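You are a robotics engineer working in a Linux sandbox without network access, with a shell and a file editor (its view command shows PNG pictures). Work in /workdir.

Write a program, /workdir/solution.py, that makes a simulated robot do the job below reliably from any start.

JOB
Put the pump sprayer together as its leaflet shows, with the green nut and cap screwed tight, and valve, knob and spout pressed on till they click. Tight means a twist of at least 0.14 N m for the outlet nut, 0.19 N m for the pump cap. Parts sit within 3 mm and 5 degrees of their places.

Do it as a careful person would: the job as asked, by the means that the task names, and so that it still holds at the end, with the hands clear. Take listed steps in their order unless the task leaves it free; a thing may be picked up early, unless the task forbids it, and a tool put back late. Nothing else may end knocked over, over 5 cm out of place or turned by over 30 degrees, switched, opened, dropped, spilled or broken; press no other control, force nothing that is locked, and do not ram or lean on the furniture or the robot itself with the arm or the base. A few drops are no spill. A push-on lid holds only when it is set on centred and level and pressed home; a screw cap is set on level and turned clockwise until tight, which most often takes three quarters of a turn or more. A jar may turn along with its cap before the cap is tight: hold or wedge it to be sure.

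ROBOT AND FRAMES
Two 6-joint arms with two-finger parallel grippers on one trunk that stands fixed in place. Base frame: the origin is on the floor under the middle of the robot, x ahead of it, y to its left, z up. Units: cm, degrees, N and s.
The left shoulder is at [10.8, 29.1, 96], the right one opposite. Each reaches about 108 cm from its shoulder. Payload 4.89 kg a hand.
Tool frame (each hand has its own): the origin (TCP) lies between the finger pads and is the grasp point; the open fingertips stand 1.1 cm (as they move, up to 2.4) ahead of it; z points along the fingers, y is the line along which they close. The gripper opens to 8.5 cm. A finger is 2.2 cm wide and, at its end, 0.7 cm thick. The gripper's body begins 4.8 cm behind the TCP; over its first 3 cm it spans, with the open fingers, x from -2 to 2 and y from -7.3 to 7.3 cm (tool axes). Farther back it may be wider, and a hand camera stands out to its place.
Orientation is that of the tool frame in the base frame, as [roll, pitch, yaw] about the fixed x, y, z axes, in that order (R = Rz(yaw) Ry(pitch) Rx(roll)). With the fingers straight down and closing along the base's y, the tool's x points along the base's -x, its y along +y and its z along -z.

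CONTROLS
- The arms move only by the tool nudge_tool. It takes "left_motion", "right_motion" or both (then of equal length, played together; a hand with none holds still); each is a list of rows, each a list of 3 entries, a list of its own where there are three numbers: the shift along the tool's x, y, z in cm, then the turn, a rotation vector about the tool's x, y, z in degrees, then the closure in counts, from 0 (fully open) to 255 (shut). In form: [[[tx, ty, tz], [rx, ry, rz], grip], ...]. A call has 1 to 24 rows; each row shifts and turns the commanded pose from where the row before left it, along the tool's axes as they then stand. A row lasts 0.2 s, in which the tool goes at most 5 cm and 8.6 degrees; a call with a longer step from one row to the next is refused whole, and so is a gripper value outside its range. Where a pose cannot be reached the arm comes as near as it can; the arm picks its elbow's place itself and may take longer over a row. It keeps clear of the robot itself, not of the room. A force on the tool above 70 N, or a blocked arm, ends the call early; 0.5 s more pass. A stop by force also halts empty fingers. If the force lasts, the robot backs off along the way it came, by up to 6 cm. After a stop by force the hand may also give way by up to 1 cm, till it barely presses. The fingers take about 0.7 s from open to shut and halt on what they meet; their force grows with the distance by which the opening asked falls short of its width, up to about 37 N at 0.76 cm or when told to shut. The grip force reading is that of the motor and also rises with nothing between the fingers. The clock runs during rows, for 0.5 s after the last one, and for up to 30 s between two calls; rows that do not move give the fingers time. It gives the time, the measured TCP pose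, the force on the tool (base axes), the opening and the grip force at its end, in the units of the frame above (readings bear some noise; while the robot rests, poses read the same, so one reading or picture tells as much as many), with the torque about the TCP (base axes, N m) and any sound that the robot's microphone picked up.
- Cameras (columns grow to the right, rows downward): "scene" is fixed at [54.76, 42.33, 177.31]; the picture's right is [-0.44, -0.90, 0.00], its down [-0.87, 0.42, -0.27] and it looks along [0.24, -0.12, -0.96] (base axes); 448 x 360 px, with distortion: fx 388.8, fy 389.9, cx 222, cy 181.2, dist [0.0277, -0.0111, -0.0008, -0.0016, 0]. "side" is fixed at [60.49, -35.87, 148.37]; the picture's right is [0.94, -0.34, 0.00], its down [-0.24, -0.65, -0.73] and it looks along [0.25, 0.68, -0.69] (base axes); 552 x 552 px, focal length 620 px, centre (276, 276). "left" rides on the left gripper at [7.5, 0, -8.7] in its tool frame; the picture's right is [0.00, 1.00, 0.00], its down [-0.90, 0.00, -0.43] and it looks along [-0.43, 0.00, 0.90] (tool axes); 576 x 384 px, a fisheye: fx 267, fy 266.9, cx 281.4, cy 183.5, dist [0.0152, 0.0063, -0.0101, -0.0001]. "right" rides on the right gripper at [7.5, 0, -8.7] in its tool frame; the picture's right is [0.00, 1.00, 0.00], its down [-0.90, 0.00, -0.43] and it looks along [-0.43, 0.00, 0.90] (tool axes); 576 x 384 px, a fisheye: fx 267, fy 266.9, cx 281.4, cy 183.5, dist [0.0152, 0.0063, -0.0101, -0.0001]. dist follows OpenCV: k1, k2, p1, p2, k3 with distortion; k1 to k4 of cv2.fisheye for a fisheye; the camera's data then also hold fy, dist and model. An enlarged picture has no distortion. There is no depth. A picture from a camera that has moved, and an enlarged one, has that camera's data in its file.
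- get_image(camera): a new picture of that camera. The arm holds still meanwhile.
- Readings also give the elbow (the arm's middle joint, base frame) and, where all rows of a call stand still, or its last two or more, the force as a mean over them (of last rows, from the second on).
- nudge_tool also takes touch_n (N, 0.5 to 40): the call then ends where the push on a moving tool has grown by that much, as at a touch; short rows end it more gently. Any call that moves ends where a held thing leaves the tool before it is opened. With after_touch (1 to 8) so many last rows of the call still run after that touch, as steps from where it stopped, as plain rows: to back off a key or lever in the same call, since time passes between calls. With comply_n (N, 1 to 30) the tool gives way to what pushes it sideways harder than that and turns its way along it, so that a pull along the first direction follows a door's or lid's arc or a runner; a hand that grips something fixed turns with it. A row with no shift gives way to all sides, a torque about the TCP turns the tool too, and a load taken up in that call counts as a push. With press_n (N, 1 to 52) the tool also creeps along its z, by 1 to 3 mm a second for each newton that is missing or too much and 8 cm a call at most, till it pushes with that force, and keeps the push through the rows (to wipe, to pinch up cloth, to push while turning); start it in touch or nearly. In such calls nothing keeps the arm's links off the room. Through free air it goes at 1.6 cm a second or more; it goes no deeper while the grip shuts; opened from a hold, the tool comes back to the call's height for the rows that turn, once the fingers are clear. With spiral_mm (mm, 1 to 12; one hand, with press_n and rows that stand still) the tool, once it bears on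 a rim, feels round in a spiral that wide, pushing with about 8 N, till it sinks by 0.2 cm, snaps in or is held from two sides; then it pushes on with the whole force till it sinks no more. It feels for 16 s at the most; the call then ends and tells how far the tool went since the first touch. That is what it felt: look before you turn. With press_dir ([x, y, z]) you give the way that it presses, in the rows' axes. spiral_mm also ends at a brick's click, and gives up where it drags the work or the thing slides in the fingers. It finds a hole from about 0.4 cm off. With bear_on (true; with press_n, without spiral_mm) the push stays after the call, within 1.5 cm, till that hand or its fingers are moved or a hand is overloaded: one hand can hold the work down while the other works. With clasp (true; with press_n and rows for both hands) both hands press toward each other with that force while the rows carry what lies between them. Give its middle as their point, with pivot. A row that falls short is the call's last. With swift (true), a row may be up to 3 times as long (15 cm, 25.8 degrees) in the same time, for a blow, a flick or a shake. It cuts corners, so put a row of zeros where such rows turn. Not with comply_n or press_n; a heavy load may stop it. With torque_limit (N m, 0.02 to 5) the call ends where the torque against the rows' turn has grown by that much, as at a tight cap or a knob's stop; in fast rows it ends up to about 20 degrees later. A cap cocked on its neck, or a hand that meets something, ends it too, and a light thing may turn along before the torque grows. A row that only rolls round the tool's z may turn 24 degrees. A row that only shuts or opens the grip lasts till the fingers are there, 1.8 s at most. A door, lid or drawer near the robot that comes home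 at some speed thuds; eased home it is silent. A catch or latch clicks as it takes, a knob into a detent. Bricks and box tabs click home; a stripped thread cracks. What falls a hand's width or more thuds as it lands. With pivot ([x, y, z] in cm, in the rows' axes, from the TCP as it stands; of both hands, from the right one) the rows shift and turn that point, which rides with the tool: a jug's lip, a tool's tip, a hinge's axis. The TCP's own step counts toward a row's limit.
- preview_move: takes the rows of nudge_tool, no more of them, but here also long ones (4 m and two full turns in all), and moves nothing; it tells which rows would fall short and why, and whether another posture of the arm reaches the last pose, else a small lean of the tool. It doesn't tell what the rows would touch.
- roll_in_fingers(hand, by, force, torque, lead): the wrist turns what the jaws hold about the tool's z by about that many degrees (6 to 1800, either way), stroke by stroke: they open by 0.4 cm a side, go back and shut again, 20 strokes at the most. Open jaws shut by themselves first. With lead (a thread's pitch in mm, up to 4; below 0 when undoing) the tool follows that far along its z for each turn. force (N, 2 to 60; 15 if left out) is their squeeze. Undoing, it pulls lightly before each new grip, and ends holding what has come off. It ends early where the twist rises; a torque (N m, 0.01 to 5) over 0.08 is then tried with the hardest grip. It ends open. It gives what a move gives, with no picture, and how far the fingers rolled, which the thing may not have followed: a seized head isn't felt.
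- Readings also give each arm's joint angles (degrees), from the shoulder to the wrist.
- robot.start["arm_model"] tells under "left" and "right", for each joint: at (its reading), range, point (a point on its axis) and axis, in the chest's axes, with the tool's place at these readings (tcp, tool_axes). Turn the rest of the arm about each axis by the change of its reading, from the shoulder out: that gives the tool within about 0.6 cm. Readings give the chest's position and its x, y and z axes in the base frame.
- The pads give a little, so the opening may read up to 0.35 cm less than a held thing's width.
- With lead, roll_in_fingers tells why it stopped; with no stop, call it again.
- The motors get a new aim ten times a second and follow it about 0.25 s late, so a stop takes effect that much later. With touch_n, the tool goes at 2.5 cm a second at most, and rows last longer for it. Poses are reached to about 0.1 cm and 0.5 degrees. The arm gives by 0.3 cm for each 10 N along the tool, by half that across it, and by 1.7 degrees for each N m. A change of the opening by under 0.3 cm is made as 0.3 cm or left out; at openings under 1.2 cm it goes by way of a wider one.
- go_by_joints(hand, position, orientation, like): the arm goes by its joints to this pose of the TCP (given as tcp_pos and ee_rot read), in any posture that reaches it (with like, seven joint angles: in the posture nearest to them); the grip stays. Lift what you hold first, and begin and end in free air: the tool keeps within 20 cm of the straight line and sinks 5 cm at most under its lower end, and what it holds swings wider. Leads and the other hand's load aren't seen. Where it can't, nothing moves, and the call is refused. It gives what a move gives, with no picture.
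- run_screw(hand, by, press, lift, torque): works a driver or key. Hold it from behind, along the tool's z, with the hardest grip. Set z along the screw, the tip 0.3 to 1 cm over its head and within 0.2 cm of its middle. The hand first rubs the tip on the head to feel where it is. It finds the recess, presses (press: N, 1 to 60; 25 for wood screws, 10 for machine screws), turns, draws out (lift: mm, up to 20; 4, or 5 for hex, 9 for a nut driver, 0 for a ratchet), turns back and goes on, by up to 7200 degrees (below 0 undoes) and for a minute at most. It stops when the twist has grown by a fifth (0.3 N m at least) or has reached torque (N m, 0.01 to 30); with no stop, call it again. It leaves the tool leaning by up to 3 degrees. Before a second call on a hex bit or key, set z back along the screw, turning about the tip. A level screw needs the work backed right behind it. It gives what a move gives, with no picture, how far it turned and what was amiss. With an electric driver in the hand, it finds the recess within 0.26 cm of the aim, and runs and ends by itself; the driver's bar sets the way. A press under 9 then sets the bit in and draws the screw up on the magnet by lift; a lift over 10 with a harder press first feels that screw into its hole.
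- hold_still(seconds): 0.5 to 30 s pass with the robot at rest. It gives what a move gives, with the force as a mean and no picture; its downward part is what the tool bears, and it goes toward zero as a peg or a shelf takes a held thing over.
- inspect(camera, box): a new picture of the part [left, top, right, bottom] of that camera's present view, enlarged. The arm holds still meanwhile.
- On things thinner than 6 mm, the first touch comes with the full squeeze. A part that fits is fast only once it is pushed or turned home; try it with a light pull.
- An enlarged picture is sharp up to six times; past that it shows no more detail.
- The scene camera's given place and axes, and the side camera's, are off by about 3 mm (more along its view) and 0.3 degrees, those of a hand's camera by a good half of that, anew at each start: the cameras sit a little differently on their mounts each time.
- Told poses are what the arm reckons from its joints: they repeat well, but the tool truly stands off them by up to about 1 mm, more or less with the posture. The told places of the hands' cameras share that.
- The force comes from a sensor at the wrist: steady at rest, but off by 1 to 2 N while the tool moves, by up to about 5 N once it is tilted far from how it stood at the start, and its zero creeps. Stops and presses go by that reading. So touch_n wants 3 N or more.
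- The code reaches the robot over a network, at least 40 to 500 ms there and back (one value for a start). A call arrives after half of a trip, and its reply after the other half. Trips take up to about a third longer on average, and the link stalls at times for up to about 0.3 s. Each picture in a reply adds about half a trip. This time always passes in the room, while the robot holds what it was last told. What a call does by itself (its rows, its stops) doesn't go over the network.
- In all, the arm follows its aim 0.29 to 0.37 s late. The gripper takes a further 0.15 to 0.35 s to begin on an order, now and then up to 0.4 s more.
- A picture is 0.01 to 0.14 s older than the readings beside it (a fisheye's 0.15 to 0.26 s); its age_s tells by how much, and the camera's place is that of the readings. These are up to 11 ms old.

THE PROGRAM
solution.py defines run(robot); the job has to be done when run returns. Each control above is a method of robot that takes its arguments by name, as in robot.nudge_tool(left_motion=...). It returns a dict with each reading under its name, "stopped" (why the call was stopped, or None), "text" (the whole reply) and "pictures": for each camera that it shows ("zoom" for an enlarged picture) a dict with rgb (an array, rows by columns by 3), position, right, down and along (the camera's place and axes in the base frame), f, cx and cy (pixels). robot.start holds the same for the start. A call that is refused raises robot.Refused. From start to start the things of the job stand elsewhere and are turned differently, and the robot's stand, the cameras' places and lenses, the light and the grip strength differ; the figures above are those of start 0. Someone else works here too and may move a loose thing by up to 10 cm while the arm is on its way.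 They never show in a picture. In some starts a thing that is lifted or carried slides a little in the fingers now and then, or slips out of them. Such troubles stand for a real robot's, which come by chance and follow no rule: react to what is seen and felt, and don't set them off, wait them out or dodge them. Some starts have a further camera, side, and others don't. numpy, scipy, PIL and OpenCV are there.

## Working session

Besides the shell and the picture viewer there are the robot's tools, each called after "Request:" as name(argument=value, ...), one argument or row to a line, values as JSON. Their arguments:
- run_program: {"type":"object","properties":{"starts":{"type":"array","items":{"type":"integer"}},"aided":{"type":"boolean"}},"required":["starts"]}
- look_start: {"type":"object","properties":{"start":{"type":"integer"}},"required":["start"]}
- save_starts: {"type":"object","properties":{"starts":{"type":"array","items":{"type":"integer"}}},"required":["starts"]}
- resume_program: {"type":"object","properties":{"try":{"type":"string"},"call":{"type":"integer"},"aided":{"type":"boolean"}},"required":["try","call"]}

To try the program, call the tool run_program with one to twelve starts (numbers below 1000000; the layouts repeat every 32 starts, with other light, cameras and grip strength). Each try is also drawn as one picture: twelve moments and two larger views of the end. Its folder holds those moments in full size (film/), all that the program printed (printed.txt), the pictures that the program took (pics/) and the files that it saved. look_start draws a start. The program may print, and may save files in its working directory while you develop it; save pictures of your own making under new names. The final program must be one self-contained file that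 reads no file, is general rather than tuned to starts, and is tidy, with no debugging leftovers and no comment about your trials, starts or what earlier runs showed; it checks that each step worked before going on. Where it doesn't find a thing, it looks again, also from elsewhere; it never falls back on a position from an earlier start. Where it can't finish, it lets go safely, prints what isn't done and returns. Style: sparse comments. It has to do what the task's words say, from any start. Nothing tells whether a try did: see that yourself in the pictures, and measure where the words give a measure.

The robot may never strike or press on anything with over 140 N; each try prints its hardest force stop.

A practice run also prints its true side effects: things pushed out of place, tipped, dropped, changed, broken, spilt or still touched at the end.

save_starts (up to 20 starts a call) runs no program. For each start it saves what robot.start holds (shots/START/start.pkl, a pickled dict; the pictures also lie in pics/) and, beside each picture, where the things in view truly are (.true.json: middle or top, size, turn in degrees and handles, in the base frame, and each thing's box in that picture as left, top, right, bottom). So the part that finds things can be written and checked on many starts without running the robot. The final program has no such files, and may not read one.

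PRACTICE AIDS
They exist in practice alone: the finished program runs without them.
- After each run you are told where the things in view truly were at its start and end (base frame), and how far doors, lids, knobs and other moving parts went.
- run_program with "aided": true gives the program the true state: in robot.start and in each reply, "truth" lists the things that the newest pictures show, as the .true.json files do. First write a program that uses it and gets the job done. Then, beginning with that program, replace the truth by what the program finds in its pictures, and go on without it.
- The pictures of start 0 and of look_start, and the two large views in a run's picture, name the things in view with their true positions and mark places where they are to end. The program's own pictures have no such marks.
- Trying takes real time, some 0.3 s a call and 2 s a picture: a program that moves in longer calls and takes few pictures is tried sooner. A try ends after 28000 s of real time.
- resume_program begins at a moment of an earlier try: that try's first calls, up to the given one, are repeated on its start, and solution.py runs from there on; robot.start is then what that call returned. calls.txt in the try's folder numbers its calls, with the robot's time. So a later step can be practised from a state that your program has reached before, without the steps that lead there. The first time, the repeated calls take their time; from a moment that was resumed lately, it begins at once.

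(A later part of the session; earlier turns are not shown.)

```bash
cd /workdir && wc -l src/*.py && grep -n "5.62" src/*.py && cat build.sh
```

```text
   124 src/01_base.py
   209 src/02_shapes.py
   341 src/03_vision.py
   206 src/04_arm.py
   293 src/05_scene.py
    65 src/06_eyes.py
   367 src/07_hand.py
   484 src/08_job.py
   249 src/09_steps.py
  2338 total
src/08_job.py:24:             Grip(0.8, 1.7, 1.1, (30, 45, 55), aside=2.4), Grip(5.62, 0.4, 0.25, (0, 10, 20))],
#!/bin/bash
# usage: build.sh [dev files...]  -> solution.py
cd /workdir; cat src/*.py "$@" > solution.py; python3 -m py_compile solution.py && wc -l solution.py
```

```bash
cd /workdir && cat src/08_job.py
```

```text
# ---------------------------------------------------------------- fetching

STEEP, SIDEWAYS, ANY = range(0, 51, 5), range(45, 136, 15), [*range(0, 60, 5), *range(60, 136, 15)]
MOUNTING_GRIPS = {
    'tube': [Grip(1.7, 11.3, 0.6, STEEP), Grip(1.7, 10.7, 0.1, (35, 40, 45, 50))],
    'nut': [Grip(2.46, 3.2, 0.7, (0,))],
    'valve': [Grip(2.5, 1.2, 0.7, (0,))],
    'ring': [Grip(0.9, 0.6, 0.27, (0,), aside=2.33)],
    'barrel': [Grip(4.08, 9.5, 0.7, STEEP)],
    'plunger': [Grip(1.2, 12.3, 0.8, STEEP), Grip(1.2, 11.3, -0.2, (35, 40, 45, 50))],
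    'cap': [Grip(5.18, 2.6, 0.6, (0,))],
    'knob': [Grip(4.18, 2.15, 0.9, (0,))],
    'spout': [Grip(2.08, 2.6, 0.9, (0,), (0, 180)),
              Grip(2.08, 2.6, 0.9, (0,), (15, 165, 195, 345))],
}
TURNING_GRIPS = {
    'tube': [Grip(1.7, 11.3, 0.6, ANY), Grip(1.7, 10.7, 0.1, (35, 45, 60, 75)),
             Grip(1.0, 11.3, -0.42, (90,), roll=90)],
    'nut': [Grip(2.9, 1.5, 1.0, ANY, give=0.8), Grip(3.96, 1.98, 0.9, (90,), roll=90)],
    'valve': [Grip(2.5, 1.2, 0.9, ANY, give=0.8), Grip(3.2, 1.6, 0.8, (90,), roll=90)],
    'ring': [Grip(0.9, 0.6, 0.4, (0, 10, 20), aside=2.33),
             Grip(0.8, 1.7, 1.1, (30, 45, 55), aside=2.4), Grip(5.62, 0.4, 0.25, (0, 10, 20))],
    'barrel': [Grip(3.04, 6.0, 1.0, (55, *SIDEWAYS)), Grip(4.08, 9.5, 0.7, STEEP),
               Grip(0.9, 9.45, -1.52, (90,), roll=90)],
    'plunger': [Grip(1.2, 7.0, 0.6, SIDEWAYS, give=0.9), Grip(1.2, 12.3, 0.8, ANY),
                Grip(1.85, 0.92, -0.62, (90,), roll=90)],
    'cap': [Grip(5.18, 1.7, 0.9, ANY), Grip(3.1, 1.55, -0.5, (90,), roll=90)],
    'knob': [Grip(4.18, 2.15, 0.9, ANY), Grip(3.0, 1.5, 0.5, (90,), roll=90),
             Grip(2.76, 0.5, 0.5, (135,))],
    'spout': [Grip(2.08, 0.67, -0.54, (45,), (90, 270)), Grip(2.08, 1.05, 0.6, (75, 90), (90, 270)),
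              Grip(2.08, 2.2, 0, (125, 135, 145), (90, 270))],
}
# to turn the spout while it stands in its rest
REST_GRIPS = [Grip(2.08, 2.9, 0.3, (0, 25, 45), (0, 180))]
# to slide the tank, at the top of its handle
HANDLE, HANDLE_GRIP = shift(8.4, 0, 0), Grip(2.3, 8.1, 0.9, range(-40, 41, 10), (0, 180))
THINGS = ('tank', 'block', 'rest', 'cap', 'knob', 'ring', 'nut', 'valve', 'barrel', 'spout')
# in place of goals: a part is only moved into the open
ANYWHERE = ()
Choice = namedtuple('Choice', 'plan places is_exact')
PATIENCE = 4000


class Bench:
    """Finds the things on the table, and fetches the parts."""

    def __init__(self, robot):
        self.robot, self.scene = robot, Scene()
        self.arms = [Arm(robot, side) for side in ('left', 'right')]
        self.overhead = Overhead(robot, self.arms)
        self.hand, self.is_retry = None, False
        self.cleared, self.reserved = [], Shape()

    def overviews(self):
        """Views of the whole table: from above, and from the hands if that shows no tank."""
        for swing in (0, 25, -15):
            for arm in self.arms:
                arm.follow(arm.glide(arm.aim, arm.tuck(swing)))
            view = self.overhead.view()
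            yield self.overhead, view
        target = view.on_plane(view.size / 2, TABLE_Z)
        for arm in self.arms:
            if 'tank' not in self.scene.poses:
                camera = HandCamera(self.robot, arm)
                arm.follow(arm.glide(arm.aim, arm.peer(target)))
                view = camera.view(target + circle(60, 0))
                arm.follow(arm.glide(arm.aim, arm.tuck()))
                yield camera, view

    def survey(self):
        for tries, (camera, view) in enumerate(self.overviews()):
            if 'tank' not in self.scene.poses:
                self.scene = scene = Scene()
                if not scene.find_table(view):
                    continue
                camera.white = camera.white * scene.balance(view)
            for name in THINGS:
                if name not in scene.poses:
                    fit = scene.search(view, name, any_way=name == 'spout' or tries > 0)
                    if fit.score > SURE:
                        scene.discover(name, fit.pose)
            if all(name in scene.poses for name in THINGS):
                break
        if 'tank' not in scene.poses:
            raise Lost('the tank is not to be found')
        arm = min(self.arms, key=lambda arm: norm(arm.base - scene.middle('tank')))
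        self.hand = Hand(self.robot, arm, scene)

    def prepare(self):
        self.survey()
        for attempt in range(4):
            try:
                self.hand.calibrate()
                break
            except Trouble:
                if attempt == 3:
                    raise
                self.find('tank')
        self.find_lost(THINGS)

    def find_lost(self, names):
        for name in names:
            if name not in self.scene.poses:
                self.find(name)

    def look_around(self, last):
        """Views from here, over a thing's last place, from above, and of each part of the table."""
        hand = self.hand
        spots = sorted(self.scene.table_points(19, 14), key=lambda spot: norm(spot - last))
        yield hand.camera.view(last + circle(14, 0))
        for spot in (last, None, *spots):
            with suppress(NoWay):
                if spot is None:
                    hand.travel(hand.arm.tuck())
                    yield self.overhead.view()
                else:
                    hand.travel(hand.viewpoint(spot, [20]))
                    yield hand.camera.view(spot + circle(16, 0))

    def find(self, name):
        """Looks for a thing that isn't where it was, from one place after another."""
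        scene, last = self.scene, self.scene.whereabouts(name)
        if name in PARTS and name not in scene.seats:
            scene.lose(name, last)
            holder, seat = HOLDERS.get(name, (None, None))
            if holder in scene.poses and norm(((scene.poses[holder] @ seat)[:3, 3] - last)[:2]) < 5:
                scene.seat(name, holder, seat)
        base, leads, best = scene.base(name), [], NO_FIT
        for view in self.look_around(last):
            if base:
                fit = scene.search(view, base)
                if fit.score > SURE:
                    scene.put(base, fit.pose)
                    if self.sight(name, view):
                        return
            fit = scene.search(view, name, any_way=True)
            best = best_of([best, fit])
            if name in PARTS and fit.score > 0.3:
                lead, fit = apply(fit.pose, SHAPES[name].middle), NO_FIT
                if all(norm(lead - old) > 2 for old in leads):
                    leads.append(lead)
                    views = self.hand.views_around(name, lead, SHAPES[name].extent + 3)
                    fit = scene.examine(views, name, lead)
            if fit.score > (FAIR if name in PARTS else SURE):
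                return scene.discover(name, fit.pose)
        if best.score < SURE:
            raise Lost(f'the {name} is not to be found')
        scene.discover(name, best.pose)

    def sight(self, name, view=None, least=SURE):
        """Measures a thing's pose from where the hand is; tells whether it was there."""
        scene = self.scene
        view = view or self.hand.view_of(name)
        is_seated = name in scene.seats and self.sight(scene.base(name), view)
        scene.screen(view, name)
        pose, best = scene.poses[name], NO_FIT
        stands, middle = abs(pose[2, 2]) > 0.99, scene.middle(name)
        is_round = stands and name not in ('tank', 'block', 'spout')
        loose = (0.05, 0.5, 0.5) if name in PARTS else (0.01, 0.01, 0.01)
        stages = ((0, -5, 5), 0.15 if is_seated else 1.2, 0), (AROUND, 3.5, 0.05)
        for yaws, spread, doubt in stages:
            guesses = [turn(Z, yaw, pose[:3, 3] if stands else middle) @ pose
                       for yaw in ((0,) if is_round else yaws)]
            fit = locate([view], scene.whole(name), guesses, spread,
                         (spread, spread, *loose, 0.01 if is_round else 7))
            if fit.score and name == 'tank' and not near(fit.pose, pose, 99, 60):
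                fit = Fit(fit.pose, fit.score - 0.1)
            if fit.score - doubt > best.score:
                best = fit
            if best.score > CLEAR and near(best.pose, pose, 1.0, 6):
                break
        if best.score <= least:
            return False
        if is_seated:
            base, seat = scene.seats[name]
            scene.seat(name, base, seat @ turn(Z, rotation_between(pose, best.pose)[2]))
        scene.put(name, right_way_round([view], name, best).pose)
        return True

    def study(self, name):
        """Takes a close look at a part and at the loose parts right beside it."""
        scene, missing = self.scene, []
        middle = scene.middle(name)
        group = [part for part in scene.loose() if norm(scene.middle(part) - middle) < 7]
        sizes = [norm(scene.middle(part) - middle) + SHAPES[part].extent for part in group]
        views = self.hand.views_around(name, middle, max(sizes) + 2) if group else []
        for part in sorted(group, key=lambda part: -scene.middle(part)[2]):
            fit = scene.examine(views, part, scene.middle(part))
            if fit.score > FAIR:
                scene.put(part, fit.pose)
            else:
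                missing.append(part)
        for part in missing:
            self.find(part)

    def free_spots(self, name):
        """Open spots of the table within easy reach; a long part may have to be turned to fit."""
        scene = self.scene
        spots = scene.table_points(3, 9)
        free = scene.shape(skip=('table', name)).gap(spots + Z) - min(SHAPES[name].extent, 3)
        reach = norm((spots - self.hand.arm.base)[:, :2], axis=1)
        cost = (np.abs(reach - 66) / 15 + 4 * ramp(reach, 86, 96) + 4 * ramp(free, 9, 0) ** 2
                + norm(spots - scene.middle(name), axis=1) / 40)
        if name in self.cleared:
            cost += 8 * ramp(self.reserved.gap(spots + 2 * SHAPES[name].extent * Z), 12, 3)
        chosen = []
        for i in np.argsort(cost):
            if free[i] > 2 and all(norm(spots[i] - spot) > 5 for spot in chosen):
                chosen.append(spots[i])
        return [spot * [1, 1, 0] + 0.45 * Z for spot in chosen[:6]]

    def crowding(self, name, pose):
        """A cost for setting a part down, so turned and at that spot, close to other things."""
        pose = shift(0, 0, TABLE_Z - SHAPES[name].lowest(pose)) @ pose
        return 2 * CRAMPED * ramp(self.scene.spacing(name, pose), 3, 0) ** 3

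    def places(self, name, lying, goals=None):
        """Where a part can stand, or lie, so that it is easy to take it on from there."""
        hand, scene = self.hand, self.scene
        if name == 'spout' and not lying:
            return self.places_in_rest(goals)
        poses, grip = [resting(name, HOME)], MOUNTING_GRIPS[name][0]._replace(slants=(0,))
        if lying:
            poses = [resting(name, pose) for pose in on_side(name, [90], 30)]
            grip = MOUNTING_GRIPS[name][1] if name in HOLES else TURNING_GRIPS[name][0]
            grip = grip._replace(slants=(45,))
        spots = self.free_spots(name)
        poses = np.reshape([shift(spot) @ pose for spot in spots for pose in poses], (-1, 4, 4))
        costs = np.array([hand.plan(name, pose, grasps(name, pose, [grip])).cost
                          + self.crowding(name, pose) for pose in poses])
        able = costs < CRAMPED
        return Goals('table', inv(scene.poses['table']) @ poses[able], costs[able])

    def places_in_rest(self, goals):
        """The spout's turns in its rest; it may swing a little as it is let go."""
        costs, seats = [], shift(0, 0, 1.0) @ spins(AROUND[::2])
        for pose in self.scene.poses['rest'] @ seats:
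            plans = (self.hand.plan('spout', pose, grasps('spout', pose, grips), aim)
                     for grips, aim in ((MOUNTING_GRIPS['spout'], goals), (REST_GRIPS, None)))
            costs.append(min(next(plans).cost, next(plans).cost + 6, CRAMPED))
        costs = np.mean([np.roll(costs, k) for k in (-2, -1, 0, 1, 2)], axis=0)
        return Goals('rest', shift(0, 0, 0.85) @ seats, (costs - costs.min()) / 1.5)

    def choose(self, name, goals):
        """The best way to take a part: on to its goals, or else to places where it is regripped."""
        scene, base = self.scene, self.scene.base(name)
        part, rise = scene.poses[name], self.rise(name)

        def option(choices, places, is_exact=True):
            return Choice(self.hand.plan(name, part, choices, places, rise), places, is_exact)

        def total(choice):
            detour = 3 * (choice.places is not goals) + CLUMSY * (choice.places is ANYWHERE)
            return choice.plan.cost + detour

        options = [option(grasps(name, part, MOUNTING_GRIPS[name] if goals else ()), goals)]
        grips, stops = REST_GRIPS if base == 'rest' else TURNING_GRIPS[name], []
        for lying in [False] * (name not in HOLES) + [True] * (name in LYING):
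            if options[-1].plan.cost > CRAMPED:
                stops.append(self.places(name, lying, goals))
                options.append(option(grasps(name, part, grips), stops[-1]))
        if options[-1].plan.cost > CRAMPED and not base:
            options += [option(clamps(name, part), places, False) for places in (*stops, ANYWHERE)]
        plan, places, is_exact = min(options, key=total)
        plan = plan._replace(cost=plan.cost + CRAMPED * scene.is_covered(name))
        return Choice(plan, places, is_exact)

    def plan_without(self, parts, name, goals):
        """The plan to take a part if those others weren't there."""
        poses = {part: self.scene.poses.pop(part) for part in parts}
        plan = self.choose(name, goals).plan
        self.scene.poses.update(poses)
        return plan

    def make_room(self, name, goals, cost):
        """Moves a later part or the tank, if that beats taking a part at that cost."""
        scene, best, least = self.scene, None, cost
        later = [part for part in PARTS[PARTS.index(name) + 1:]
                 if goals and part in scene.poses and self.cleared.count(part) < 2]
        ideal = self.plan_without(later, name, goals)
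        if ideal.cost > CRAMPED and self.slide_tank(name, goals, ideal.cost, later):
            return True
        if goals:
            self.reserved = Shape().rod(SHAPES[name].extent + 3, 0, 12, shift(scene.middle(name)))
        if goals and ideal.tool is not None:
            self.reserved.add(self.hand.arm.shape(ideal.tool))
        gaps = {part: self.reserved.gap(apply(scene.poses[part], SHAPES[part].skin(1.0))).min()
                for part in later}
        for part in sorted((part for part in later if gaps[part] < 8), key=gaps.get)[:3]:
            total = min(self.plan_without([part], name, goals).cost, HOPELESS + 4 * gaps[part])
            if total < least and (total < CRAMPED or gaps[part] < 4):
                total += self.choose(part, None).plan.cost
                if total < least:
                    best, least = part, total
        if least > CRAMPED > ideal.cost and self.slide_tank(name, goals, least):
            return True
        if best:
            self.cleared.append(best)
            self.set_down(self.pick_up(best))
        return bool(best)

    def slide_tank(self, name, goals, cost, ignored=()):
        """Slides the tank away from a part, if that beats taking the part at that cost."""
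        hand, arm, scene, best = self.hand, self.hand.arm, self.scene, None
        if scene.is_on_tank(name):
            return False
        tank, gap = scene.poses['tank'], HANDLE_GRIP.width + LEEWAY
        skin = apply(tank, SHAPES['tank'].skin(1.5))
        others = ('table', 'tank', *scene.riders('tank'))
        tools = np.concatenate([pinches(HANDLE_GRIP, slant, tank @ HANDLE)
                                for slant in HANDLE_GRIP.slants])
        tools = tools[hand.room(tools, gap) > 0]
        away = heading(tank[:3, 3] - scene.middle(name))
        for length, bearing in itertools.product((4.5, 9), range(-80, 81, 20)):
            move = length * level(away + bearing)
            room = scene.clearance(skin + np.linspace(0, move, 8)[:, None], skip=others).min(1)
            if room[1:].min() > min(room[0], 0.5) and scene.inside(skin + move).min() > 1:
                scene.put('tank', shift(move) @ tank)
                extra = awkward(tools) + arm.strain(tools)
                end = hand.cheapest(shift(move) @ tools, gap, None, extra)
                total = end.cost + length
                if total < cost:
                    total += self.plan_without(ignored, name, goals).cost
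                scene.put('tank', tank)
                if total < cost:
                    cost, best = total, (shift(-move) @ end.tool, move)
        if not best:
            return False
        tool, move = best
        arm.set_gap(gap)
        hand.travel(tool @ shift(0, 0, -STAND_OFF))
        self.sight('tank')
        tool = scene.poses['tank'] @ inv(tank) @ tool
        hand.check(arm.slide(tool, 0.5, touch_n=5))
        arm.set_gap(0)
        arm.slide(shift(move) @ arm.aim, 1.0, touch_n=15)
        scene.put('tank', shift((arm.pose - tool)[:3, 3] * [1, 1, 0]) @ scene.poses['tank'])
        hand.let_go(HANDLE_GRIP.width)
        return True

    def rise(self, name):
        """How far a part has to be lifted to come free."""
        stands = angle(self.scene.poses[name][:3, 2], Z) < 20
        return 7.5 if stands and name in HOLES else 5.5 if self.scene.is_on_tank(name) else 2.5

    def pick_up(self, name, goals=None):
        """Takes a part; gives its goals, or the places where it has to be set down first."""
        hand, scene, is_studied = self.hand, self.scene, False
        is_doubtful = name not in scene.poses or self.is_retry
        self.find_lost(PARTS)
        for _ in range(9):
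            if hand.arm.reading['t'] > PATIENCE:
                raise Lost('the job takes too long')
            if is_doubtful and not is_studied:
                self.study(name)
            is_studied = is_doubtful
            plan, places, is_exact = self.choose(name, goals)
            if plan.cost > CLUMSY and not is_studied:
                is_doubtful = True
                continue
            if plan.cost > CLUMSY and self.make_room(name, goals, plan.cost):
                is_studied = is_doubtful = False
                continue
            if plan.tool is None:
                raise Trouble(f'there is no room to take the {name}')
            hand.arm.set_gap(plan.width + LEEWAY)
            hand.travel(plan.tool @ shift(0, 0, -STAND_OFF))
            before = scene.poses[name]
            if name in scene.seats and not self.sight(name):
                self.find(name)
                continue
            if name not in scene.seats and not is_studied and not self.sight(name, least=CLEAR):
                is_doubtful = True
                continue
            tool = scene.poses[name] @ inv(before) @ plan.tool
            cost = hand.cheapest(tool[None], plan.width + LEEWAY, name, rise=self.rise(name)).cost
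            if near(tool, plan.tool, 1.5, 10) and cost < plan.cost + 3:
                hand.take(name, plan._replace(tool=tool), self.rise(name), is_exact)
                return places
        raise Trouble(f'the {name} cannot be made out')

    def hover(self, goals, height):
        """Holds the part over the best of the goals, and gives that goal's place."""
        hand, scene, name, base = self.hand, self.scene, self.hand.held, goals.base
        is_known = base not in FACES
        for _ in range(5):
            tool = hand.best_put(name, goals, hand.hold, hand.width, height).tool
            if tool is None:
                raise Trouble(f'there is no room to put the {name} there')
            goal = inv(scene.poses[base]) @ tool @ hand.hold
            hand.travel(shift(0, 0, height) @ tool)
            view = hand.view_of(name, base) if base in FACES else hand.view_of(name)
            if not hand.see_hold(view) and base in FACES:
                raise Trouble(f'the {name} cannot be made out in the fingers')
            if not is_known and not self.sight(base, view):
                hand.check(hand.arm.slide(hand.arm.aim @ shift(0, 0, -STAND_OFF)))
                if not self.sight(base):
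                    self.find(base)
                    hand.travel(hand.viewpoint(scene.middle(base) + 5 * Z, (14, 20)))
                    is_known = self.sight(base)
                    continue
            goal = scene.poses[base] @ goal
            if near(goal @ inv(hand.hold), tool, 2.5, 5):
                hand.check(hand.arm.slide(shift(0, 0, height) @ goal @ inv(hand.hold)))
                return goal[:3, 3]
        raise Trouble(f'the {name} cannot be lined up')

    def insert(self, goals, mouth):
        """Lowers the held part past a mouth that far over its goal; on a rim, it tries around."""
        hand, scene, base = self.hand, self.scene, goals.base
        bottom = (scene.poses[base] @ goals.poses[0])[2, 3]
        top = scene.highest([base, *scene.riders(base)]) - bottom
        for attempt in range(8):
            goal = self.hover(goals, (mouth if attempt else top) + 1.5)
            aside = (0.13 + 0.02 * attempt) * level(137 * attempt) * (attempt > 1)
            hand.centre_over(goal + aside + (mouth + 0.4) * Z)
            load = hand.load()
            for _ in range(2):
                left = hand.lower(hand.foot[2] - goal[2] + 0.5) - goal[2]
                if left < min(0.6 * mouth, 0.4):
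                    return
                if left > mouth - 0.4 and not hand.arm.clicked:
                    break
                if hand.has_caught(load):
                    return
                hand.centre_over(goal + (left + 0.3) * Z)
            hand.check(hand.arm.lift(goal[2] + mouth + 1.5 - hand.foot[2]))
        raise Trouble(f'the {hand.held} does not go in')

    def set_down(self, places):
        hand, scene, name = self.hand, self.scene, self.hand.held
        if places is ANYWHERE:
            self.lay_aside()
        elif places.base == 'rest':
            self.insert(places, 0.55)
            hand.let_go()
            yaw = heading((inv(scene.poses['rest']) @ scene.poses[name])[:3, 0])
            scene.seat(name, 'rest', standing(0, 0, yaw, 1.0))
        else:
            self.hover(places._replace(poses=shift(0, 0, 0.45) @ places.poses), 1.4)
            hand.lower(3.6)
            hand.let_go()
            scene.put(name, settled(name, scene.poses[name]))

    def fetch(self, name, goals):
        for _ in range(6):
            places = self.pick_up(name, goals)
            if places is goals:
                return
            self.set_down(places)
        raise Trouble(f'the {name} cannot be taken the right way')

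    def free_hand(self):
        """Sets down whatever is held, as well as that can be done, and lifts the hand."""
        hand, arm, name = self.hand, self.hand.arm, self.hand.held
        for lying in (False, True, None) if name else ():
            with suppress(Trouble):
                if lying is None:
                    self.lay_aside()
                elif name in LYING if lying else name not in HOLES:
                    self.set_down(self.places(name, lying))
            if not hand.held:
                return
        arm.ease()
        arm.set_gap(max(arm.gap, hand.width) + LEEWAY)
        hand.held = None
        arm.slide(arm.aim @ shift(0, 0, -STAND_OFF), 2.0)

    def lay_aside(self):
        """Lowers the held part, however it is held, till it meets a free spot of the table."""
        hand, name = self.hand, self.hand.held
        size = 2 * SHAPES[name].extent
        opening = min(size, FULL_GAP - LEEWAY)
        turned = spins(AROUND[::6]) @ pose_of((0, 0, TABLE_Z + size / 2 + 2), hand.arm.aim[:3, :3])
        tools = np.concatenate([shift(spot) @ turned for spot in self.free_spots(name)])
        extra = np.array([self.crowding(name, tool @ hand.hold) for tool in tools])
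        extra += 5 * ramp(norm((tools - hand.arm.aim)[:, :2, 3], axis=1), 9, 4)
        tool = hand.cheapest(tools, opening + LEEWAY, name, extra).tool
        hand.travel(shift(0, 0, size / 2) @ (tools[0] if tool is None else tool))
        hand.lower(size + 2)
        hand.let_go(opening)
        self.scene.lose(name, hand.arm.pose[:3, 3])
```

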